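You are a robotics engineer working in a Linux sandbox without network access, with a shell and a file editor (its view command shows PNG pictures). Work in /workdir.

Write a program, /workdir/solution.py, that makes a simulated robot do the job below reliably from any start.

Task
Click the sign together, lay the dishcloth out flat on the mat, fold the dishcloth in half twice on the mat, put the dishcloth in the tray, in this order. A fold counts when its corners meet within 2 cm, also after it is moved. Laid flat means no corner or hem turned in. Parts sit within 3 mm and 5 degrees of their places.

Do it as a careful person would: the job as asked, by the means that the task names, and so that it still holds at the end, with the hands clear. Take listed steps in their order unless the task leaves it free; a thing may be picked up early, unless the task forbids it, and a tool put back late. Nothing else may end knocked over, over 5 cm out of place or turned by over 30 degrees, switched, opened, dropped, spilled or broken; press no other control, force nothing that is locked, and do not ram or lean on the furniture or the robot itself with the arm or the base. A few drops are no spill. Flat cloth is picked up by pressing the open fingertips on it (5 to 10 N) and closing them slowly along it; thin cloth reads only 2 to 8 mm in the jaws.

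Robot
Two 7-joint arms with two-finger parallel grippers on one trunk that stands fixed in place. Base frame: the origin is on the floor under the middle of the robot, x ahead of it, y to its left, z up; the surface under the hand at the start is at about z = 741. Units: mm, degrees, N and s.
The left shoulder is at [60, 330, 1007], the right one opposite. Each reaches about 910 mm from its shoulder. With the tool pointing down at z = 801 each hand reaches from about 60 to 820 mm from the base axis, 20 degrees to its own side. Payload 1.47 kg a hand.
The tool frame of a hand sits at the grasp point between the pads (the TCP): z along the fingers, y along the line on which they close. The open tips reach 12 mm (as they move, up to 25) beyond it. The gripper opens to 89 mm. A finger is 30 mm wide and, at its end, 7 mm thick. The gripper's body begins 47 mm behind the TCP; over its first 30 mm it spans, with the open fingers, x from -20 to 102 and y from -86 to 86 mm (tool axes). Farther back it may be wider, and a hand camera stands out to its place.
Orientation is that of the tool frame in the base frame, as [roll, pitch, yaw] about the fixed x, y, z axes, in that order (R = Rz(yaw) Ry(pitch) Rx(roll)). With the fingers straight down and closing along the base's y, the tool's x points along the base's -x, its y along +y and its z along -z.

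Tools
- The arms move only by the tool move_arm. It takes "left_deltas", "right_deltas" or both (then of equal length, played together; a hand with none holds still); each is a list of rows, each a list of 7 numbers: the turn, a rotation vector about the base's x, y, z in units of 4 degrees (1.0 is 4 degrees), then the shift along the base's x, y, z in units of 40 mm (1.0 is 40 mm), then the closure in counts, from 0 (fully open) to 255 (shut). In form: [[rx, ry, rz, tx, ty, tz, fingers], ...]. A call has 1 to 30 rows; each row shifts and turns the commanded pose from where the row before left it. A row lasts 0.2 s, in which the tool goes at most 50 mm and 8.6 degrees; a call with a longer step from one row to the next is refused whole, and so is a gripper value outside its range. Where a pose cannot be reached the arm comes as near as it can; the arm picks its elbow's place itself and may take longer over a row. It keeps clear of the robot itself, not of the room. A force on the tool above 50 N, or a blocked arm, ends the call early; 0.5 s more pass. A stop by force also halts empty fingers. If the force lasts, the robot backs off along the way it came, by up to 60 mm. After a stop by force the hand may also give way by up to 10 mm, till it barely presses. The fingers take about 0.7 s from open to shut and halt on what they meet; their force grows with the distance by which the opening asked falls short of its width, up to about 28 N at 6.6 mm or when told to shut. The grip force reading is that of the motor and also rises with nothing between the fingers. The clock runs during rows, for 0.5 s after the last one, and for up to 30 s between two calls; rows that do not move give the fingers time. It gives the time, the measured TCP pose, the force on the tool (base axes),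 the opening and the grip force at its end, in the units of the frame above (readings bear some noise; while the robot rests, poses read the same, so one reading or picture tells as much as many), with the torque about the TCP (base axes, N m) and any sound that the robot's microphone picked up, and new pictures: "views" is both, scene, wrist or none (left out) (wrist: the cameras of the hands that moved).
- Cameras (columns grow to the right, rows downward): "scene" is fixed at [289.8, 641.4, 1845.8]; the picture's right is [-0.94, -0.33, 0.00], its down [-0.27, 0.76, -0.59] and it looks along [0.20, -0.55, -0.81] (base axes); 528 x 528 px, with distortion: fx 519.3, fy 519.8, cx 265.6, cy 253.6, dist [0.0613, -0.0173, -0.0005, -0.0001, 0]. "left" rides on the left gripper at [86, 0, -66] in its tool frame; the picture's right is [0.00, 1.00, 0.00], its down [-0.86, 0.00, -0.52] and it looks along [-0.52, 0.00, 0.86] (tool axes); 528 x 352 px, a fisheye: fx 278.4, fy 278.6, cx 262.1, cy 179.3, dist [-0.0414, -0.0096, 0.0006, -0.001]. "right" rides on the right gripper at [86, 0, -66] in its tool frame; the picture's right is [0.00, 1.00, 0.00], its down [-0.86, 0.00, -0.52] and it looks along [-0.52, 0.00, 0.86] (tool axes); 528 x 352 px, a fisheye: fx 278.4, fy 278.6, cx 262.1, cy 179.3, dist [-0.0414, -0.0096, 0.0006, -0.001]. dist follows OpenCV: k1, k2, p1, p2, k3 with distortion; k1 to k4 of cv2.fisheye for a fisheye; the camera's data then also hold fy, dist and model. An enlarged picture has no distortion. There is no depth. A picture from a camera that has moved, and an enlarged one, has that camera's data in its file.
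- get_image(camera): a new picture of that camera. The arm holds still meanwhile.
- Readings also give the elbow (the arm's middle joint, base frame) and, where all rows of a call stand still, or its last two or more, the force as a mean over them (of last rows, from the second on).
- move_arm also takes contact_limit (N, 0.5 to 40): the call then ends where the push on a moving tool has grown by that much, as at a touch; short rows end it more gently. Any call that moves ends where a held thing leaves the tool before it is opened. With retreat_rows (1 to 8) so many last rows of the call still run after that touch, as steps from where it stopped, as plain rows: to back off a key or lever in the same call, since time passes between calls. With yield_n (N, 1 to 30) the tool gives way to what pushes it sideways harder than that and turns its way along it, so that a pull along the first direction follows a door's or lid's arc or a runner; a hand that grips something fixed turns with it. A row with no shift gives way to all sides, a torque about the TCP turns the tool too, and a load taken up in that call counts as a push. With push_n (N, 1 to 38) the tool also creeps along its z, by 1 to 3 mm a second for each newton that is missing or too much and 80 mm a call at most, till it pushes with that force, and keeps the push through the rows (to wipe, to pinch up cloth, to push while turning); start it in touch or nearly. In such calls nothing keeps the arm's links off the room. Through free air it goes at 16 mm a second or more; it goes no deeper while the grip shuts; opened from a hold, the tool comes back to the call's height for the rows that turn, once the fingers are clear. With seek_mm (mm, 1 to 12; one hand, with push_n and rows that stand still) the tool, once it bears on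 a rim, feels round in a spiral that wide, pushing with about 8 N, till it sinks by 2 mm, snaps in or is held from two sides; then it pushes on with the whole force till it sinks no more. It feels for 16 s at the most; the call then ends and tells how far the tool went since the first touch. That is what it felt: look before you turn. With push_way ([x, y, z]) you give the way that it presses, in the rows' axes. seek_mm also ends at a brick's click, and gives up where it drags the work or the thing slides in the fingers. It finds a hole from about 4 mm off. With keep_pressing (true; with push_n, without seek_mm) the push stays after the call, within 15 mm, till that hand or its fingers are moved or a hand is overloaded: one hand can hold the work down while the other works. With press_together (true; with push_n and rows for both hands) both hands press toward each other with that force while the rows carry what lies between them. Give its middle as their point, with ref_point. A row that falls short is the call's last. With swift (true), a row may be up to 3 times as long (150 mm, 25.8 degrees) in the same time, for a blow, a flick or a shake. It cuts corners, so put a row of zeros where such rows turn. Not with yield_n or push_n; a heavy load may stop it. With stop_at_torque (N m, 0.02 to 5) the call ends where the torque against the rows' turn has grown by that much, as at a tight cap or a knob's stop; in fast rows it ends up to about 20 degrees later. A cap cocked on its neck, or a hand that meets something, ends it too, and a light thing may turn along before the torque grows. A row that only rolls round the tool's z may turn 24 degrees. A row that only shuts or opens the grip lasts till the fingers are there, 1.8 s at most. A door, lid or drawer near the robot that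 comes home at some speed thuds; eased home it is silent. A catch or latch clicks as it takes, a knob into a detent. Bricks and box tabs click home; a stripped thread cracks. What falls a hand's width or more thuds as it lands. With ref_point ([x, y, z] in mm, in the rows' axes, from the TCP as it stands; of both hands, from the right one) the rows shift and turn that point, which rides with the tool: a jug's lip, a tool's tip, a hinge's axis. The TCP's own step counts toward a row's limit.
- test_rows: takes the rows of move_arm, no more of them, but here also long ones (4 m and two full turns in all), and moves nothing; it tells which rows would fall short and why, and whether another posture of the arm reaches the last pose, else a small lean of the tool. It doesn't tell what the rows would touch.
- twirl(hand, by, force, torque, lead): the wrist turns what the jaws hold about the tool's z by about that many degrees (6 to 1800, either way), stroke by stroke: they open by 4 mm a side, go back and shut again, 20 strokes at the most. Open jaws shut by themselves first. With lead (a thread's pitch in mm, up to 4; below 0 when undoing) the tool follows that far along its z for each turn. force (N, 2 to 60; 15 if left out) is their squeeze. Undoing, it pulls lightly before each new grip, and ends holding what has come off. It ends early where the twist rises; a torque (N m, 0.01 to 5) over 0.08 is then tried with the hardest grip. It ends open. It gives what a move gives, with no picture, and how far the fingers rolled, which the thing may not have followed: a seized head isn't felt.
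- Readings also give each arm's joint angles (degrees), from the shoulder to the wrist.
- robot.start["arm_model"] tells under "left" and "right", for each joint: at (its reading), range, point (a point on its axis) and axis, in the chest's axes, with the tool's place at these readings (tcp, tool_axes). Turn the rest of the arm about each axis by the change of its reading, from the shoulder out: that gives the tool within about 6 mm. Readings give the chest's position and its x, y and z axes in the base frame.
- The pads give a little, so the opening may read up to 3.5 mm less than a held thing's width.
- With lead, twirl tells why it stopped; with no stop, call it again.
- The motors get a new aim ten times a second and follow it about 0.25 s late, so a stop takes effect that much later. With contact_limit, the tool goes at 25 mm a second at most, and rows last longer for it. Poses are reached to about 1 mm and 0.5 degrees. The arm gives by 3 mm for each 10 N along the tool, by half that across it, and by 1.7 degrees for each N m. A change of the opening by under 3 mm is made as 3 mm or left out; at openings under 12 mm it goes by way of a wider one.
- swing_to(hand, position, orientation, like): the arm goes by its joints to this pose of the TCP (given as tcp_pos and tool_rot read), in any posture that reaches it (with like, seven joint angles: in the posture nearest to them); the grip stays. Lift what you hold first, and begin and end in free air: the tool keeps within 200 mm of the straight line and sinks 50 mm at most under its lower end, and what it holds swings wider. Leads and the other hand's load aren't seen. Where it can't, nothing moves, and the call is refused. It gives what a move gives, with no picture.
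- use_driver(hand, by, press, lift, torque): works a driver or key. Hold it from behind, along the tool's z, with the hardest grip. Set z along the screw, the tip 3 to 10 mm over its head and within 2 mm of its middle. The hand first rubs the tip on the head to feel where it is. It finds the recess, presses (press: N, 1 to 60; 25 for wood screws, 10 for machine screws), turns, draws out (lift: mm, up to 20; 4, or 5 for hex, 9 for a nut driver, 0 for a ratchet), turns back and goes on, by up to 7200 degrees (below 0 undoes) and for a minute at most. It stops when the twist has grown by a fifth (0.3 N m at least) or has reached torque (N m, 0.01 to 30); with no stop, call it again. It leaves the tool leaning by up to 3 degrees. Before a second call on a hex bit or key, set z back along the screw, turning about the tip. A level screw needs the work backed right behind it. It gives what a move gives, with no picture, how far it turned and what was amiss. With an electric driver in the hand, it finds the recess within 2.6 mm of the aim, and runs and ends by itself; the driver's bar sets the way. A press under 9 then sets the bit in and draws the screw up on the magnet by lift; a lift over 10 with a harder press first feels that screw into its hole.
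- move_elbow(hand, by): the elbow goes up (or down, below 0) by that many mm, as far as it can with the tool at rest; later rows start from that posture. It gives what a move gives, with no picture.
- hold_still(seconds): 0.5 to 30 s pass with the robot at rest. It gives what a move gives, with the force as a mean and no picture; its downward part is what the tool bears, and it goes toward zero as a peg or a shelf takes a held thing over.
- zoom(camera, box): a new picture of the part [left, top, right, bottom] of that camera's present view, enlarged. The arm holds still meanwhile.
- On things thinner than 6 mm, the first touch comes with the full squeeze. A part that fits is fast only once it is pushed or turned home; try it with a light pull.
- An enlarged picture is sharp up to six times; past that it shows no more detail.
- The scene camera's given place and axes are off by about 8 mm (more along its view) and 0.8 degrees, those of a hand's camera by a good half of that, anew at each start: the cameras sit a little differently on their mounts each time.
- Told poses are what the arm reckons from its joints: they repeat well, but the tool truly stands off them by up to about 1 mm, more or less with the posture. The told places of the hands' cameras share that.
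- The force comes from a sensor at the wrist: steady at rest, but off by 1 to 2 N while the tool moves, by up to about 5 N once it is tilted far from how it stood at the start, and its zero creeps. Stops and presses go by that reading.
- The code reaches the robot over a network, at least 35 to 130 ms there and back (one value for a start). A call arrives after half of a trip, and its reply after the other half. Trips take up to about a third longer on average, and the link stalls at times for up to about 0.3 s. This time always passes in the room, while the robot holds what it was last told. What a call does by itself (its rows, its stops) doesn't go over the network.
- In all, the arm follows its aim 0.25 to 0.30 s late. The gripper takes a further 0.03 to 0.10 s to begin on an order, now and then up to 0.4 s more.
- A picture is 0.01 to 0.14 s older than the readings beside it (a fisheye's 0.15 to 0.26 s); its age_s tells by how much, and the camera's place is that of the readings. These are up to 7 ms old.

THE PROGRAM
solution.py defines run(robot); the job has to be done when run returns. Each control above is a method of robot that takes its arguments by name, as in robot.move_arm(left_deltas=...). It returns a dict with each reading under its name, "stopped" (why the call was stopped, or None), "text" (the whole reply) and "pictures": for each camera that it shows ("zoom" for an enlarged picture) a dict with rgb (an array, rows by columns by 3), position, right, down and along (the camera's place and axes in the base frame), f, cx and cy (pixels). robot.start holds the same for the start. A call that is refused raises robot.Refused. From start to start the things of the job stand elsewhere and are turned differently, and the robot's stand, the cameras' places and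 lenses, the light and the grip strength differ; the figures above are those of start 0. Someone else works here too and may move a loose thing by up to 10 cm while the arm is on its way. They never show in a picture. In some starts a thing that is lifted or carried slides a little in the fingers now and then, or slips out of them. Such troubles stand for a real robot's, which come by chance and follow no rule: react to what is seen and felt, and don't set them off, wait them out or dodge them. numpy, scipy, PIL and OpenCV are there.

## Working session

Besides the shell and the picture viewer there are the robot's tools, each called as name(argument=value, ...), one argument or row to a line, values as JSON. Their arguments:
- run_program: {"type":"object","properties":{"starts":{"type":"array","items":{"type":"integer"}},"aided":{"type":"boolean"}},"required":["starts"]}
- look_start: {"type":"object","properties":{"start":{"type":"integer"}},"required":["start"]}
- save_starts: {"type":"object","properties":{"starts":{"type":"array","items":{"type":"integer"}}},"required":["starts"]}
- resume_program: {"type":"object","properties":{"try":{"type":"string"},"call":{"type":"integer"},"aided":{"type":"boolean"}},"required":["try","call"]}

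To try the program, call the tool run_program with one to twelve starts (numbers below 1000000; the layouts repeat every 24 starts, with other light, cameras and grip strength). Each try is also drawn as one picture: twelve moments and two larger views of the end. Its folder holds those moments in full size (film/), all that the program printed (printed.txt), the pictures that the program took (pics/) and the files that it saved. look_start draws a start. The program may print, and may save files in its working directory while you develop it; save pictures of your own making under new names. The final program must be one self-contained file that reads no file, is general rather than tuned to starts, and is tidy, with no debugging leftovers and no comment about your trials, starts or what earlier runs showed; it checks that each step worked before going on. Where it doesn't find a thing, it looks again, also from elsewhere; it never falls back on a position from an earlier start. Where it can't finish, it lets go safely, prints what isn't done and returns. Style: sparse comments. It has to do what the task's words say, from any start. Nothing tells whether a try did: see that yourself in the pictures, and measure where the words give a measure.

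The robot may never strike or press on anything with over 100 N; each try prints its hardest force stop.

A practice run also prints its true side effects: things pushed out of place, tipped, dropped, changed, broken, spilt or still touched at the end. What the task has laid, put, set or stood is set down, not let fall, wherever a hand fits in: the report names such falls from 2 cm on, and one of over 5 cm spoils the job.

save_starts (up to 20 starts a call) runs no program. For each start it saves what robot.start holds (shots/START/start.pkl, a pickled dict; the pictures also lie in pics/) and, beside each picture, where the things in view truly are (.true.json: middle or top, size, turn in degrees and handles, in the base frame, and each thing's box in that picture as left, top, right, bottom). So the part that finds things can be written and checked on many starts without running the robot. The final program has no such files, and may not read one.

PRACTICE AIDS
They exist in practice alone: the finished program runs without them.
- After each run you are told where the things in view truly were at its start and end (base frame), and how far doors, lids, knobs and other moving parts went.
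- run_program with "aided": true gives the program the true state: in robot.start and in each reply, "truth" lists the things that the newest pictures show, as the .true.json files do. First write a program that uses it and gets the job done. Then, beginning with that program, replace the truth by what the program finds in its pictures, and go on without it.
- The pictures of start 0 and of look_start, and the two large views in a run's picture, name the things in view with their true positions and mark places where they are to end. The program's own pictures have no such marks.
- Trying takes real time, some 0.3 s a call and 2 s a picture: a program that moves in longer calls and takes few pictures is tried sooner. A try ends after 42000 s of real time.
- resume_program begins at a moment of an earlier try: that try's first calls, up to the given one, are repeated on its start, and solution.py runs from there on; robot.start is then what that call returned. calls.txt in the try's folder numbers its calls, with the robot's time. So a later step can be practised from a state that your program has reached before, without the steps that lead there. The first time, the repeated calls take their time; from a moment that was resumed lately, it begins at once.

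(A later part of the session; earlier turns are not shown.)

```bash
cd /workdir; cat src/e_chart.py src/f_plan.py
```

```text
# ---------------------------------------------------------------- finding things

# Ranges of log R/G, log B/G and log G, each less the table's own.
SHADES = {
    "table": ((-0.09, 0.06), (-0.10, 0.20), (-1.2, 0.5)),
    "mat": ((0.04, 0.135), (-0.32, -0.19), (-0.3, 0.5)),
    "tray": ((-0.14, 0.15), (-0.45, -0.15), (0.42, 2)),
    "paper": ((0.11, 0.25), (-0.30, -0.12), (0.05, 2)),
    "black": ((0.08, 0.26), (-0.25, -0.09), (-1.5, -0.1)),
    "steel": ((0.09, 0.24), (-0.225, -0.08), (0.0, 2)),
    "red": ((0.62, 3), (-0.45, 0.05), (-1.5, 0.3)),
    "yellow": ((0.1, 0.55), (-3, -0.58), (-1, 2)),
    "brown": ((0.27, 0.62), (-0.95, -0.37), (-0.9, 0.6)),
    "cloth": ((0.145, 3), (-0.37, -0.19), (-1.3, 2)),
}
CELL = 2.0
KIT = ((Foot, 1), (Card, 1), (Clip, 1), (Frame, 1), (Post, 2))
OUTLOOKS = {"left": ((430, 400), (640, 420), (640, 140)), "right": ((640, -60), (640, -350), (440, -130))}


def shades(view):
    """The picture's colours less those of the table, which is the bluest large thing in it."""
    r, g, b = np.log(cv2.GaussianBlur(view.rgb, (0, 0), 0.9) + 4).transpose(2, 0, 1)
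    colours = np.stack([r - g, b - g, g], -1)
    lit = colours[g > np.percentile(g, 90) - 1.3]
    blueness = lit[:, 1] - lit[:, 0]
    mode = np.percentile(blueness, 96)
    for _ in range(3):
        mode = np.median(blueness[np.abs(blueness - mode) < 0.08])
    return colours - np.median(lit[np.abs(blueness - mode) < 0.08], 0)


def grown(mask, mm):
    """The mask grown by so many millimetres, or shrunk if below zero."""
    if mm < 0:
        return ~grown(~mask, -mm)
    return cv2.distanceTransform(np.uint8(~mask), cv2.DIST_L2, 5) <= mm / CELL


def largest(mask):
    _, labels, stats, _ = cv2.connectedComponentsWithStats(np.uint8(mask))
    return labels == 1 + stats[1:, 4].argmax() if len(stats) > 1 else mask


def footprint(pieces, half):
    mask = np.zeros((2 * half + 1, 2 * half + 1), np.uint8)
    for piece in pieces:
        cv2.fillConvexPoly(mask, cv2.convexHull(np.int32((piece[:, 1::-1] / CELL + half) * 16)), 1, shift=4)
    return mask > 0


def share(layer, mask):
    """The mean of a layer under a mask, for each place of the mask."""
    return cv2.filter2D(layer, -1, np.float32(mask) / mask.sum(), borderType=cv2.BORDER_CONSTANT)


class Chart:
    """The table seen from above, put together from wide pictures."""

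    def __init__(self, views, low=(130, -720), high=(1030, 800)):
        self.views = views
        self.grid = np.stack(np.meshgrid(*(np.arange(a, a + (b - a) // (4 * CELL) * 4 * CELL - 1, CELL) for a, b in zip(low[:2], high[:2])), indexing="ij"), -1)
        self.colours = [shades(view) for view in views]
        self.free = [~own_hand(view, 5 if view.mount.any() else 16) & (colours[..., 2] > -1.7)
                     for view, colours in zip(views, self.colours)]

    def cover(self, pieces, margin=5):
        """Leaves out whatever these pieces account for."""
        self.free = [free & ~stencil(view, pieces, margin) for view, free in zip(self.views, self.free)]

    def layer(self, shade, z):
        """For each cell at this height, how far the pictures show this shade there; steep views count most."""
        coarse = cv2.resize(self.grid, None, fx=0.25, fy=0.25)
        points = np.dstack([coarse, np.full(coarse.shape[:2], z)])
        low, high = np.transpose(SHADES[shade])
        shown, seen = 0, 0.02
        for view, colours, free in zip(self.views, self.colours, self.free):
            pixels, weight = (cv2.resize(np.float32(values), self.grid.shape[1::-1])
                              for values in (view.project(points), unit(view.origin - points)[..., 2] ** 6))
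            match = ((colours > low) & (colours < high)).all(-1) & free
            both = cv2.remap(np.float32(np.dstack([match, free])), pixels, None, cv2.INTER_LINEAR)
            shown, seen = shown + both[..., 0] * weight, seen + both[..., 1] * weight
        return shown / seen

    def best(self, score, yaws):
        """The best value, place and yaw of a map that is made for each yaw."""
        found = []
        for yaw in yaws:
            values = score(turn(Z, yaw))
            cell = np.unravel_index(values.argmax(), values.shape)
            found.append((values[cell], at(self.grid[cell], TABLE), yaw))
        return max(found, key=lambda way: way[0])

    def slab(self, evidence, size, yaws):
        piece = block((-size[0] / 2, size[0] / 2), (-size[1] / 2, size[1] / 2), (0,))

        def score(R):
            return share(evidence, footprint([piece @ R.T], int(norm(piece[0]) / CELL) + 2))

        return self.best(score, self.best(score, yaws)[2] + np.arange(-2, 2.1, 0.5))

    def find(self, kind, allowed):
        """Score and pose for each way in which such a part may lie, the likeliest first."""
        found = [(self.spot(kind, R, allowed), handicap) for R, handicap in kind.lies]
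        return [way[0] for way in sorted(found, key=lambda way: way[1] - way[0][0])]

    def spot(self, kind, R, allowed):
        """Score and pose of the likeliest part of this kind that lies in orientation R, at any yaw."""
        model = kind(Z * 0, R)
        pieces = placed(model.solid, -model.centre, R)
        floor, top = np.vstack(pieces)[:, 2].min(), np.vstack(pieces)[:, 2].max()
        cuts = [(self.layer(kind.shade, round(TABLE + kind.raised + (top - floor) * level)),
                 [piece * kind.core for piece in pieces if piece[:, 2].min() <= floor + (top - floor) * level <= piece[:, 2].max()])
                for level in kind.levels]
        clutter = 0.5 * self.layer("cloth", 741) + self.layer("brown", 750) if kind is Post else 0

        def score(spin):
            masks = [footprint(placed(cut, 0, spin), 44) for _, cut in cuts]
            around = grown(masks[0], 20) & ~grown(masks[0], 10)
            inside = np.mean([share(layer, mask) for (layer, _), mask in zip(cuts, masks)], 0)
            return (inside - share(0.7 * cuts[0][0] + clutter, around)) * allowed

        value, p, yaw = self.best(score, range(0, 360 if kind is Frame else 180, 10))
        return value, (p + Z * (kind.raised - floor) - turn(Z, yaw) @ model.centre, turn(Z, yaw) @ R)


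def look_over(rig, shift=0):
    """Wide pictures of the whole table, each with the camera that took it."""
    views = {}
    for hand in rig.hands:
        hand.other.park()
        hand.grip(89)
        for place in OUTLOOKS[hand.side]:
            place = at(place, TABLE) + shift * Y - abs(shift) * X
            R = tool(0 if place[0] > 560 else hand.outward(place), 31)
            hand.go(hand.eye.pose(place, R, 390), R)
            views[hand.eye.wide()] = hand.eye
    return views


def find_furniture(rig, chart):
    """Places the table's edges, the mat, the leaflet and the carton."""
    table, paper = chart.layer("table", 741), chart.layer("paper", 741)
    rig.low, rig.high = np.percentile(chart.grid[grown(grown(table > 0.5, -8), 8)], (0.05, 99.95), axis=0)
    sure, p, yaw = chart.slab(chart.layer("mat", 741) - table, (330, 460), range(-16, 17, 4))
    rig.mat = at(p, MAT), yaw

    def foot_line(R):
        bands = ([block((0, 24), (-210, 210), (0,))], [block((-20, 0), (-210, 210), (0,))],
                 [block((0, 24), (212 * s, 240 * s), (0,)) for s in (1, -1)])
        return sum(share(layer, footprint(placed(band, 0, R), 130)) for layer, band in zip((paper, table, table / 2), bands))

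    upright, p, yaw = chart.best(foot_line, range(-40, 41, 2))
    if sure < 0.5 or upright < 1.5:
        raise Failed("the mat and the leaflet are not in sight")
    R = turn(Z, yaw)
    rig.fixtures = {"leaflet": [Box(p + R @ (96 + 46 * s, 0, 133), R @ turn(Y, -19 * s), (12, 424, 284)) for s in (1, -1)]}
    brown = largest(grown(grown(chart.layer("brown", 810) > 0.5, -25), 25))
    if brown.any():
        middle, size, yaw = cv2.minAreaRect(np.float32(chart.grid[brown]))
        rig.fixtures["carton"] = [Box(at(middle, TABLE + 58), turn(Z, yaw), (*np.maximum(np.add(size, 30), 200), 116))]


def find_tray(rig, chart):
    evidence = chart.layer("tray", 803) - chart.layer("table", 803) - chart.layer("mat", 803)
    evidence -= chart.grid[..., 1] > rig.mat[0][1] - 150
    sure, p, yaw = chart.slab(evidence, (406, 274), range(-90, 90, 4))
    dbg2('tray sure %.2f' % sure, p, yaw)  #dbg
    if sure < 0.3:
        raise Failed("the tray is not in sight")
    rig.fixtures["tray"] = [Box(p + Z * 32, turn(Z, yaw), (412, 280, 64))]


def mask_known(rig, chart, sought=None):
    """Covers all that is known in the pictures and returns the cells in which a part could be."""
    lettering = Box(rig.mat[0] - heading(rig.mat[1]) * 141, turn(Z, rig.mat[1]), (16, 120, 1))
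    for view, free in zip(chart.views, chart.free):
        ground = view.onto(np.indices(view.size).T, TABLE)[..., :2]
        free &= ((ground > rig.low + 10) & (ground < rig.high - 10)).all(-1)
    for box in itertools.chain([lettering], *(boxes for name, boxes in rig.fixtures.items()
                                              if name != "block" or type(sought) is not Card)):
        chart.cover([box.lattice()], 4)
    for part in rig.parts:
        if not part.stands_on(sought):
            chart.cover(part.pieces(), 2)
    allowed = ((chart.grid > rig.low + 25) & (chart.grid < rig.high - 25)).all(-1)
    return allowed & (rig.fixtures["leaflet"][0].distance(np.dstack([chart.grid, np.full(allowed.shape, TABLE)])) > 4)


def find_parts(rig, views):
    """Adds the parts that are not accounted for, leaving out places where a closer look has shown nothing."""
    chart = Chart(views, rig.low, rig.high)
    free = mask_known(rig, chart) * np.clip(1.25 - norm(chart.grid - rig.mat[0][:2]) / 1500, 0, 1)
    for kind, count in KIT:
        allowed = free.copy()
        for part in rig.doubted:
            allowed *= (norm(chart.grid - part.centre[:2]) > 30) | (type(part) is not kind)
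        for _ in range(count - len(rig.all(kind))):
            sure, pose = chart.find(kind, allowed)[0]
            if sure > 0.33:
                rig.parts.append(kind(*pose))
                chart.cover(rig.parts[-1].pieces(), 6)


def settle_on(rig, part, views, reach):
    """Fits a part that rests on the table; returns the share of its outline that the pictures confirm."""
    lean, rise = 3 if part.name == "card" else 0, 0.3 if views[0].mount.any() else 5
    return measure(rig, part, views, (reach, reach, rise), (lean, 0, reach),
                   [r for r in (12, 8, 5, 3, 2, 1, 0.6) if r <= 1.5 * reach], turn(Z, bearing(part.R[:, 0])))


def recognise(rig, part, eye):
    """Searches for the part around its last place and measures it."""
    kind, before = type(part), part.pose
    chart = Chart([eye.wide()], part.centre - 170, part.centre + 170)
    nearness = np.clip(1.1 - norm(chart.grid - part.centre[:2]) / 400, 0, 1)
    found = chart.find(kind, mask_known(rig, chart, part) * nearness)
    if found[0][0] < 0.25:
        return False
    sightings = [kind(p, R @ turn(Z, 180) if kind is Foot and R[:, 0] @ part.R[:, 0] < 0 else R)
                 for sure, (p, R) in found[:None if rig.disturbed else 1] if sure > 0.25]
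    view, fits = eye.zoom(sightings[0].centre, 170), []
    for guess in (guess for sighting in sightings for guess in sighting.guesses()):
        part.place(*guess)
        fits.append((settle_on(rig, part, [view], 6) - 0.17 * (kind is Post and part.upright), part.pose))
    support, pose = max(fits, key=lambda way: way[0])
    part.confirmed = support > 0.63
    part.place(*(pose if part.confirmed else before))
    if part.confirmed:
        part.read(view)
        chart.cover(part.pieces(), 3)
        cloth = grown(grown(chart.layer("cloth", TABLE + 5) > 0.5, -6), 6)
        part.touches_cloth = (cloth & (norm(chart.grid - part.centre[:2]) < 30)).sum() > 10
        dbg2('near cloth', part.name, np.min(norm(chart.grid - part.centre[:2])[cloth], initial=200).round(), part.touches_cloth)  #dbg
        if kind is Card:
            rig.fixtures["block"] = [Box(at(part.p, TABLE + 10), turn(Z, bearing(part.R[:, 0])), (76, 28, 20))]
    return part.confirmed


def inspect(rig, part):
    """Looks at a part from close by, from several places if need be; tells whether it is there."""
    hands = sorted((hand for hand in rig.hands if not hand.held), key=lambda hand: norm(part.p - hand.chain.shoulder))
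    tried = []
    for hand in hands:
        spots = hand.eye.vantages(part.centre, hand.outward(part.p) + np.arange(-70, 71, 35), (20, 35, 50), (250,), alone=True)

        def drawback(spot):
            ray = unit(part.centre - spot[0] - spot[1] @ hand.eye.place)
            return (spot[3] + 8 * (1 + ray[2]) + 12 * abs(abs(ray @ part.R[:, 1]) - part.facing)
                    + sum(max(0, 40 - norm(turn_between(R, spot[1]))) for R in tried) / 4)

        for _ in range(min(len(spots), 3 - len(tried))):
            spot = min(spots, key=drawback)
            tried.append(spot[1])
            hand.other.park()
            hand.grip(89)
            hand.go(*spot[:3])
            if recognise(rig, part, hand.eye):
                return True
    return False


def take_stock(rig, views, kinds):
    """Finds parts in the wide pictures and keeps those of these kinds only if a closer look bears them out."""
    for _ in range(4):
        find_parts(rig, views)
        wrong = [part for kind in kinds for part in rig.all(kind) if not (part.host or part.confirmed or inspect(rig, part))]
        rig.doubted += wrong
        rig.parts = [part for part in rig.parts if part not in wrong]
        if not wrong:
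            return


def survey(rig):
    """Charts the table and calibrates both cameras on the sign's foot."""
    views = {}
    for shift in (0, 60, -60):
        views.update(look_over(rig, shift))
        try:
            chart = Chart(list(views))
            find_furniture(rig, chart)
            find_tray(rig, chart)
            take_stock(rig, list(views), [Foot])
            for foot, hand in itertools.product(rig.all(Foot), rig.hands):
                if not hand.eye.calibrated:
                    calibrate(hand, foot)
        except Failed as why:
            print(f"Looking again: {why}.")
        if all(hand.eye.calibrated for hand in rig.hands):
            break
        rig.parts, rig.doubted = [], []
    else:
        raise Failed("the things on the table were not found")
    chart = Chart([view.mounted(eye.mount) for view, eye in views.items()])
    find_furniture(rig, chart)
    find_tray(rig, chart)
    rig.parts = rig.all(Foot)
    take_stock(rig, chart.views, [kind for kind, _ in KIT])


# ---------------------------------------------------------------- choosing grips

HOVER = 50.0


def compose(pose, local):
    return pose[0] + pose[1] @ local[0], pose[1] @ local[1]


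def opening_for(width):
    return float(np.clip(width + 15, 28, 89))


def effort(hand, grips, poses, part=None):
    """How hard each grip is in each pose, infinite if impossible: as the part is taken, or as the given part is held."""
    cost, free = np.full((len(grips), len(poses)), np.inf), []
    for (i, grip), (j, pose) in itertools.product(enumerate(grips), enumerate(poses)):
        p, R = compose(pose, grip.hold if part else grip.take)
        if norm(p - 240 * R[:, 2] - hand.chain.shoulder) > 760 or R[2, 2] > -0.1:
            continue
        balls = hand.shape(p + np.outer((0, 0.4, 1), Z * HOVER), np.tile(R, (3, 1, 1)), opening_for(grip.width))
        above = balls[0, :, 2] - balls[0, :, 3] - TABLE
        gap = hand.rig.clearance(balls, [part], floor=False).min()
        if gap > 2 and above.min() > -1 and above[balls[0, :, 3] > 8].min() > 5:
            free.append((i, j, p, R, max(0, 6 - gap) / 2))
    if free:
        i, j, p, R, tight = map(np.array, zip(*free))
        q, strain = hand.chain.postures(p, R)
        strain = np.maximum(strain, hand.chain.solve(p + Z * HOVER, R, q, relax=0)[1])
        clear = hand.rig.clearance(hand.chain.links(q), [part]) > 10
        cost[i, j] = np.where((strain < 25) & clear, strain + tight, np.inf)
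    return cost


def best_few(hand, grips, cost, count):
    order = np.argsort(cost)[:min(count, np.isfinite(cost).sum())]
    return hand, [grips[i] for i in order], np.array(cost)[order]


def cheapest(ways, poses, part):
    """For each pose, the (cost, hand, grip) that brings the part there best."""
    best = [(np.inf, None, None)] * len(poses)
    for hand, grips, cost in ways:
        total = effort(hand, grips, poses, part) + cost[:, None]
        for j in range(len(poses) if grips else 0):
            if total[:, j].min() < best[j][0]:
                best[j] = total[:, j].min(), hand, grips[total[:, j].argmin()]
    return best


def plan(rig, part, seat, spot):
    """Hand, grip, pose and whether that is the seat or only a step toward it on the spot; None if no hand can take the part."""
    seats, rests = [(seat[0], seat[1] @ turn(Z, spin)) for spin in part.spins], part.rests(spot)
    grips = part.grips()
    costs = [effort(hand, grips, [part.pose])[:, 0] + [grip.drawback for grip in grips] for hand in rig.hands]

    def takes(suitable, count):
        return [best_few(hand, grips, np.where(suitable, cost, np.inf), count) for hand, cost in zip(rig.hands, costs)]

    plans = [(*way, pose, True) for way, pose in zip(cheapest(takes([grip.firm for grip in grips], 20), seats, part), seats)]
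    if min(way[0] for way in plans) > 9 and rests:
        finals = [grip for grip in type(part)(*rests[0]).grips() if grip.firm and grip.drawback < 2]
        onward = [best_few(hand, finals, effort(hand, finals, seats, part).min(1) + [grip.drawback for grip in finals], 4)
                  for hand in rig.hands]
        rise = np.array([rests[0][1][2] @ grip.hold[1] for grip in grips])
        first = cheapest(takes((rise[:, 0] > -0.7) & (rise[:, 2] < -0.45), 8), rests, part)
        for (cost, hand, grip), then, pose in zip(first, cheapest(onward, rests, part), rests):
            plans.append((0.6 * (cost + then[0]) + 5, hand, grip, pose, False))
    if min(way[0] for way in plans) > 25 and rests:
        shifts = part.shifts(spot)
        plans += [(25 + cost, hand, grip, pose, False) for (cost, hand, grip), pose in zip(cheapest(takes(True, 8), shifts, part), shifts)]
    best = min(plans, key=lambda way: way[0])
    return best[1:] if best[0] < 60 else None


def way_out(rig, part, spot):
    """The stance in which the nearly shut fingertips, pressing on the part, draw it to where it lies freer."""
    shifts = np.array([heading(yaw) * length for yaw in range(0, 360, 15) for length in (45, 85, 125)])
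    steps = np.linspace(0, shifts, 13).swapaxes(0, 1)
    gaps = rig.clearance(part.balls() + np.pad(steps, ((0, 0), (0, 0), (0, 1)))[:, :, None], [part], floor=False)
    ends = part.centre + shifts
    merit = np.minimum(gaps[:, -1], 70) - norm(ends - spot) / 4
    possible = (gaps.min(1) > np.minimum(gaps[:, 0], 6) - 1.5) & ((ends[:, :2] > rig.low + 60) & (ends[:, :2] < rig.high - 60)).all(1)
    top = at(part.pieces()[0].mean(0), part.pieces()[0][:, 2].max() + 3)
    length = bearing(part.R[:, 2 if type(part) is Post else 0])
    tools = [(tool(length + spin, tilt, roll), abs(tilt) / 10 + abs(roll) / 6)
             for spin in (0, 180) for tilt in (0, 25, -25, 45) for roll in (0, 20, -20, 35, -35)]
    for i in sorted(np.flatnonzero(possible), key=lambda i: -merit[i])[:6]:
        tracks = [[(top + step - R[:, 2] * tip(10) + Z * 15 * abs(R[2, 0]), R) for step in steps[i]] for R, _ in tools]
        choices = [stance for hand in rig.hands for stance in stances(hand, tracks, 10, np.array([cost for _, cost in tools]), 4, [part])]
        if choices:
            return easiest(choices)
    raise Failed(f"no hand can get at the {part.name}")
```

```bash
cd /workdir; cat src/g_sign.py src/j_main.py
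```

```text
# ---------------------------------------------------------------- handling the parts

SEATS = ((Post, Foot, (32, 0, 14)), (Post, Foot, (-32, 0, 14)), (Frame, Foot, (0, 0, 74)),
         (Card, Frame, (0, 0, 17)), (Clip, Card, (0, 0, 50)))


def locate(rig, kind):
    """A loose part of this kind; the table is searched again, and from under the cloth, if none is known."""
    for shift in (0, 60, -60, None):
        for part in sorted(rig.all(kind), key=lambda part: part.fumbled):
            if not part.host:
                if part.confirmed or inspect(rig, part):
                    if part.touches_cloth and kind is not Card:
                        uncover(rig)
                    if part.confirmed or inspect(rig, part):
                        return part
                rig.parts.remove(part)
        if shift is None:
            raise Hopeless(f"the {kind.__name__.lower()} was not found")
        if shift == 60 or not (shift or rig.dropped):
            uncover(rig)
        rig.doubted = []
        take_stock(rig, list(look_over(rig, shift)), [kind])


def pick(hand, part, grip):
    p, R = compose(part.pose, grip.take)
    part.confirmed, part.fumbled = False, part.fumbled + 1
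    hand.other.park()
    hand.grip(opening_for(grip.width))
    hand.go(p + Z * HOVER, R)
    if settle_on(hand.rig, part, [hand.eye.zoom(part.centre, 130)], 4) < (0.62 if part.fumbled == 1 else 0.42):
        raise Failed(f"the {part.name} has been moved")
    p, R = compose(part.pose, grip.take)
    hand.move(p + Z * 35, R, rest=1)
    hand.play(hand.line(p, step=5), contact_limit=5)
    if hand.p[2] < p[2] + 3:
        hand.grip(0)
    if not -4.5 < hand.width - grip.width < 2.5 or hand.width < 0.3:
        hand.grip(opening_for(grip.width))
        hand.move(hand.aim_p + Z * HOVER)
        part.missed += 1
        raise Failed(f"the {part.name} was not gripped")
    R = hand.R @ grip.hold[1].T
    part.place(hand.p - R @ grip.hold[0], R, holder=hand)
    hand.held, hand.squeezed = part, float(hand.width)
    hand.move(hand.aim_p + Z * 18, step=4)
    hand.move(hand.aim_p + Z * (HOVER - 18), step=12)


def still_held(hand):
    if hand.width < hand.squeezed - min(2, hand.squeezed / 2):
        part, hand.held, hand.rig.dropped = hand.held, None, True
        part.place(at(part.p, TABLE), turn(Z, hand.outward(part.p) + 90))
        raise Failed(f"the {part.name} slipped out of the fingers")


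def tool_for(hand, pose):
    """The pose of the tool that brings the held part to this pose."""
    p, R = hand.held.local
    return pose[0] - pose[1] @ R.T @ p, pose[1] @ R.T


def let_go(hand, pose, host=None):
    hand.grip(opening_for(hand.squeezed))
    part, hand.held = hand.held, None
    part.place(*pose, host=host)
    top = max(piece[:, 2].max() for piece in part.pieces())
    hand.move(at(hand.aim_p, max(hand.aim_p[2] + HOVER, top + 40)), step=12)


def set_down(hand, pose):
    p, R = tool_for(hand, pose)
    hand.go(p + Z * HOVER, R)
    still_held(hand)
    hand.move(p + Z * 14)
    hand.play(hand.line(p - Z * 3, step=3), contact_limit=2.5)
    let_go(hand, pose)


def watch(hand, point):
    """Brings the other camera to look at the point along this hand's closing line; returns the cameras that see it."""
    watcher = hand.other
    watcher.grip(89)
    spots = watcher.eye.vantages(point, watcher.outward(point) + np.arange(-60, 61, 20), (50, 65, 78), (270, 340), 8)
    arm = hand.body(hand.q[None], hand.width)[0]
    arm = arm[arm[:, 3] > 10]

    def drawback(spot):
        camera = spot[0] + spot[1] @ watcher.eye.place
        line = np.linspace(camera, point, 12)[:-1, None]
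        gap = (norm(line - arm[:, :3]) - arm[:, 3]).min()
        return (spot[3] + 12 * (1 - abs(unit(point - camera) @ hand.R[:, 1])) + max(0, 30 - gap) / 4
                + max(0, 45 - watcher.room(spot[2][None], 89)[0]) / 4)

    for spot in sorted(spots, key=drawback)[:3]:
        try:
            watcher.go(*spot[:3])
            return [hand.eye, watcher.eye]
        except Failed:
            continue
    return [hand.eye]


def sight_in(hand, eyes, foot, host):
    """Measures the held part and the sign with both cameras."""
    rig, part = hand.rig, hand.held
    views = [eye.zoom(part.centre, 140) for eye in eyes]
    if measure(rig, part, views, (4, 0.5, 4), (0.3, 4, 0.3), axes=hand.R) < 0.6:
        if measure(rig, part, views, (10, 0.5, 10), (0.5, 15, 0.5), (20, 16, 12, 8, 5, 3, 2, 1, 0.6), hand.R) < 0.42:
            raise Failed(f"the {part.name} is not seen in the fingers")
    views = [eye.zoom((foot.centre + host.centre) / 2, 170 + host.p[2] - TABLE) for eye in eyes]
    if settle_on(rig, foot, views, 6) < 0.35:
        raise Failed("the foot has been moved")
    if host is not foot:
        views = [eye.zoom(host.centre, 140) for eye in eyes]
        measure(rig, host, views, (0.7, 0.7, 0.7), (0.7, 0.3, 0.5), (3, 2, 1, 0.6), host.R)


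def click_in(hand, foot, host, seat):
    """Fits the held part into its seat, which is given in the host's frame."""
    part = hand.held
    p, R = tool_for(hand, compose(host.pose, seat))
    hand.other.park()
    hand.go(p + Z * HOVER, R)
    still_held(hand)
    eyes = watch(hand, (part.centre + compose(host.pose, seat)[0]) / 2)
    sight_in(hand, eyes, foot, host)
    pose = compose(host.pose, seat)
    p, R = tool_for(hand, pose)
    for along, across in ((0, 0), (0, 1), (0, -1), (1.3, 0), (-1.3, 0), (0, 2), (0, -2)):
        hand.home_in(p + host.R @ (along, across, 0) + Z * (part.travel + 5), R)
        zero = hand.force
        hand.play(hand.line(hand.aim_p - Z * (part.travel + 6), step=2), contact_limit=3)
        dbg(part.name, along, across, 'left', hand.p - p, hand.force)  #dbg
        if hand.p[2] > p[2] + part.resists:
            bear_down(hand, zero, 6, p[2])
            dbg('  pushed', hand.p - p, hand.force)  #dbg
        if hand.p[2] < p[2] + part.resists:
            break
    else:
        raise Failed(f"the {part.name} does not go in")
    home = bear_down(hand, zero, part.takes, p[2] - 5)
    let_go(hand, pose, host)
    if not home:
        press_home(hand.rig, part)


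def bear_down(hand, zero, limit, lowest):
    """Pushes straight down till a click is heard or the limit is reached, then eases off; tells whether it got so far.

    Under load the arm gives outward and pitches, which would jam the part; each step takes that back.
    """
    p, R, aim_R, home = hand.p, hand.R, hand.aim_R, False
    way = -Z - 0.27 * heading(hand.outward(p))
    for _ in range(20):
        sideways = at(0.3 * (hand.force - zero) + (p - hand.p) * (0.3 if hand.held else 1), 0)
        step = (hand.aim_p + min(3.5, limit / 3) * way + sideways, R @ hand.R.T @ hand.aim_R, None)
        stopped = hand.play([step, (None, None, None)])
        dbg2('     ', (hand.p - p).round(1), (hand.force - zero).round(1), stopped or '', 'snap' if 'snap' in hand.rig.reading['text'] else '')  #dbg
        home = "snap" in hand.rig.reading["text"] or (hand.force - zero)[2] > limit
        if home or stopped or hand.p[2] < lowest:
            break
    hand.play(hand.line(hand.p, aim_R, rows=4))
    return home


def press_home(rig, part):
    """Presses on the part from above with the shut fingertips, or with their lower edge where the tool has to lean."""
    top, lift, ways = part.p + part.R[:, 2] * part.crown, Z * (part.height - part.crown + 30), []
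    tilts = np.repeat((0, 15, 30), 4)
    tools = np.array([tool(bearing(part.R[:, 0]) + spin, tilt) for spin, tilt in zip(itertools.cycle((0, 90, 180, 270)), tilts)])
    places = top - tools[:, :, 2] * tip(0) + tools[:, :, 0] * 14 * (tilts > 0)[:, None]
    for hand in rig.hands:
        q, strain = hand.chain.postures(places, tools)
        strain = np.maximum(strain, hand.chain.solve(places + lift, tools, q, relax=0)[1])
        cost = strain + tilts / 5 + 100 * (hand.room(q, 0, [other for other in rig.parts if other.host], alone=True) < 5)
        cost += 50 * (part.crown < part.height) * (np.abs(tools[:, :, 0] @ part.R[:, 0]) > 0.5) * (tilts > 0)
        ways.append((cost.min(), hand, places[cost.argmin()], tools[cost.argmin()]))
    _, hand, p, R = min(ways, key=lambda way: way[0])
    hand.other.park()
    hand.grip(0)
    hand.go(p + lift, R)
    hand.home_in(p + Z * 14, R)
    zero = hand.force
    hand.play(hand.line(hand.aim_p - Z * 17, step=3), contact_limit=3)
    dbg('press left', hand.p - p, hand.side, round(np.degrees(np.arccos(-R[2, 2]))))  #dbg
    home = bear_down(hand, zero, 38, p[2] - 6)
    hand.move(p + lift)
    return home


def proudness(rig, part):
    """How far a fitted part stands above its seat; None if it is not seen there."""
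    foot, seat = rig.all(Foot)[0], part.local
    hands = sorted(rig.hands, key=lambda hand: norm(part.p - hand.chain.shoulder))
    for hand in hands:
        spots = hand.eye.vantages(part.centre, hand.outward(part.p) + np.arange(-40, 41, 20), (50, 65), (260,), alone=True)
        for spot in sorted(spots, key=lambda spot: spot[3] + 6 * abs(spot[1][:, 0] @ foot.R[:, 0]) - 4 * spot[1][2, 2])[:1]:
            hand.other.park()
            hand.grip(89)
            hand.go(*spot[:3])
            views = [hand.eye.zoom((part.centre + foot.centre) / 2, 150 + part.p[2] - TABLE)]
            rig.parts.remove(part)
            settle_on(rig, foot, views, 4)
            rig.parts.append(part)
            support = measure(rig, part, views, (0.7, 0.5, 5), (0.5, 1.5, 0.5), axes=part.R)
            proud, part.local = part.local[0][2] - seat[0][2], seat
            dbg('check', part.name, round(support, 2), round(proud, 1))  #dbg
            if support > 0.5:
                return proud
    return None


def back_off(rig):
    """Takes both hands up and away from whatever they are close to."""
    for hand in rig.hands:
        hand.aim_p, hand.aim_R = hand.p, hand.R
        if hand.held is None and hand.opening < 20:
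            hand.grip(45)
        if hand.room(hand.q[None], hand.width, alone=True)[0] < 25:
            hand.play(hand.line(hand.p + Z * 60, step=12))


def free_spot(rig):
    spots = np.array([rig.mat[0] + (dx, dy, 0) for dx in (0, -70, 60) for dy in (-40, -130, 40)])
    return spots[np.minimum(rig.clearance(np.c_[spots, np.zeros(len(spots))][:, None], floor=False), 130).argmax()]


def make_sure(rig, part):
    """Looks at a fitted part and presses it home if it stands proud."""
    for _ in range(3):
        proud = proudness(rig, part)
        if proud is None:
            rig.parts.remove(part)
            rig.dropped = True
            raise Failed(f"the {part.name} is not in its place")
        if proud < 2:
            return
        press_home(rig, part)
    raise Hopeless(f"the {part.name} does not go home")


def mount(rig, kind, host, place):
    """Gets one part into its place on the host, picking up from wherever a failed attempt has left off."""
    foot, seat, troubles = rig.all(Foot)[0], (np.array(place, float), np.eye(3)), 0
    for _ in range(14):
        hand = next((hand for hand in rig.hands if hand.held), None)
        fitted = [part for part in rig.all(kind) if part.host and norm(part.local[0] - place) < 10]
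        try:
            if fitted:
                return make_sure(rig, fitted[0])
            if hand:
                still_held(hand)
                if not inspect(rig, foot):
                    raise Failed("the foot was not found")
                if troubles % 2 == 0 and hand.held.rests(foot.p):
                    put_aside(hand)
                    continue
            else:
                part = locate(rig, kind)
                way = part.missed < 2 and plan(rig, part, compose(host.pose, seat), free_spot(rig))
                if not way:
                    part.confirmed, part.missed = False, 0
                    stance = way_out(rig, part, free_spot(rig))
                    dbg('DRAG', part.name, stance.hand.side, stance.cost, fmt(part.centre), fmt(stance.track[-1][0] - stance.track[0][0]), fmt(stance.track[0][1] * 100))  #dbg
                    slide([stance], 10)
                    part.place(part.p + stance.track[-1][0] - stance.track[0][0], part.R)
                    continue
                hand, grip, pose, final = way
                dbg('PLAN', part.name, hand.side, final)  #dbg
                pick(hand, part, grip)
                if not final:
                    set_down(hand, pose)
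                    continue
                seat = seat[0], host.R.T @ pose[1]
            click_in(hand, foot, host, seat)
        except Failed as why:
            print(f"Trying again: {why}.")
            troubles += 1
            back_off(rig)
    raise Hopeless(f"the {kind.__name__.lower()} could not be fitted")


def put_aside(hand):
    """Sets the held part down on the mat in the way that suits the arm best."""
    part = hand.held
    rests = part.rests(free_spot(hand.rig))
    rests += [(p, R @ turn(Z, spin)) for p, R in rests for spin in part.spins if type(part) is Post]
    hold = (-part.local[1].T @ part.local[0], part.local[1].T)
    hand.held = None
    cost = effort(hand, [Grip(hold, hold, hand.squeezed, True, 0)], rests, part)[0]
    hand.held = part
    if not np.isfinite(cost.min()):
        raise Failed(f"the {part.name} cannot be set down")
    hand.other.park()
    set_down(hand, rests[cost.argmin()])


def build_sign(rig):
    for kind, host, place in SEATS:
        mount(rig, kind, next(part for part in rig.all(host) if host is Foot or part.host), place)


# ---------------------------------------------------------------- the job

def persist(rig, step, *arguments):
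    """Runs a step, which begins by looking, until it has worked."""
    for attempt in range(3):
        try:
            return step(rig, attempt, *arguments)
        except Failed as why:
            print(f"Trying again: {why}.")
            back_off(rig)
    raise Hopeless("it failed three times")


def first_fold(rig, attempt):
    cloth = lay_out(rig, rig.mat[0] + Y * (0 if attempt else 350))
    rig.left_to_do.pop("laying the cloth out", None)
    with contextlib.suppress(Failed):
        see_tray(rig)
    place, yaw = strip_place(rig)
    dbg('place', fmt(place - rig.mat[0]), round(yaw)); ORDER[:] = [ORDER[i] for i in (1, 2, 3, 0)]  #dbg
    fold_lengthwise(rig, cloth, place, yaw)
    return place


def second_fold(rig, attempt, place):
    strip = see_cloth(rig, place, HALF)
    report(rig, strip, 'strip')  #dbg
    if not strip.is_neat(0.88 - 0.03 * attempt):
        raise Failed("the first fold is not neat")
    return fold_across(rig, strip)


def into_tray(rig, attempt, place):
    see_tray(rig)
    quarter = see_cloth(rig, place, QUARTER)
    report(rig, quarter, 'quarter'); rig.right.eye.zoom(quarter.p, 260)  #dbg
    if not quarter.is_neat(0.88 - 0.03 * attempt):
        raise Failed("the second fold is not neat")
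    rig.left_to_do.pop("folding the cloth", None)
    put_away(rig, quarter, SPINE_BITE)


def check_tray(rig, attempt):
    laid = Cloth(see_tray(rig), QUARTER)
    report(rig, laid, 'tray'); rig.right.eye.zoom(laid.p, 300)  #dbg
    if not laid.is_neat(0.8):
        raise Hopeless("the cloth does not lie folded in the tray")


def withdraw(rig):
    """Sets down whatever is still held and takes the hands away."""
    for hand in rig.hands:
        with contextlib.suppress(Failed):
            if hand.held:
                put_aside(hand)
    for hand in rig.hands * 2:
        with contextlib.suppress(Failed):
            back_off(rig)
            hand.park()


def do_sign(rig):
    build_sign(rig)
    rig.left_to_do.pop("clicking the sign together")


def do_cloth(rig):
    place = persist(rig, first_fold)
    place = persist(rig, second_fold, place)
    persist(rig, into_tray, place)
    persist(rig, check_tray)
    rig.left_to_do.pop("putting the cloth in the tray")


def run(robot):
    rig = Rig(robot)
    rig.left_to_do = dict.fromkeys(("clicking the sign together", "laying the cloth out", "folding the cloth", "putting the cloth in the tray"))
    try:
        survey(rig)
        do_sign(rig)
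        keep(rig)  #dbg
        do_cloth(rig)
    except (Failed, Hopeless) as why:
        print(f"Stopped: {why}.")
    withdraw(rig)
    print(f"Not done: {'; '.join(rig.left_to_do)}." if rig.left_to_do else "Done.")
```

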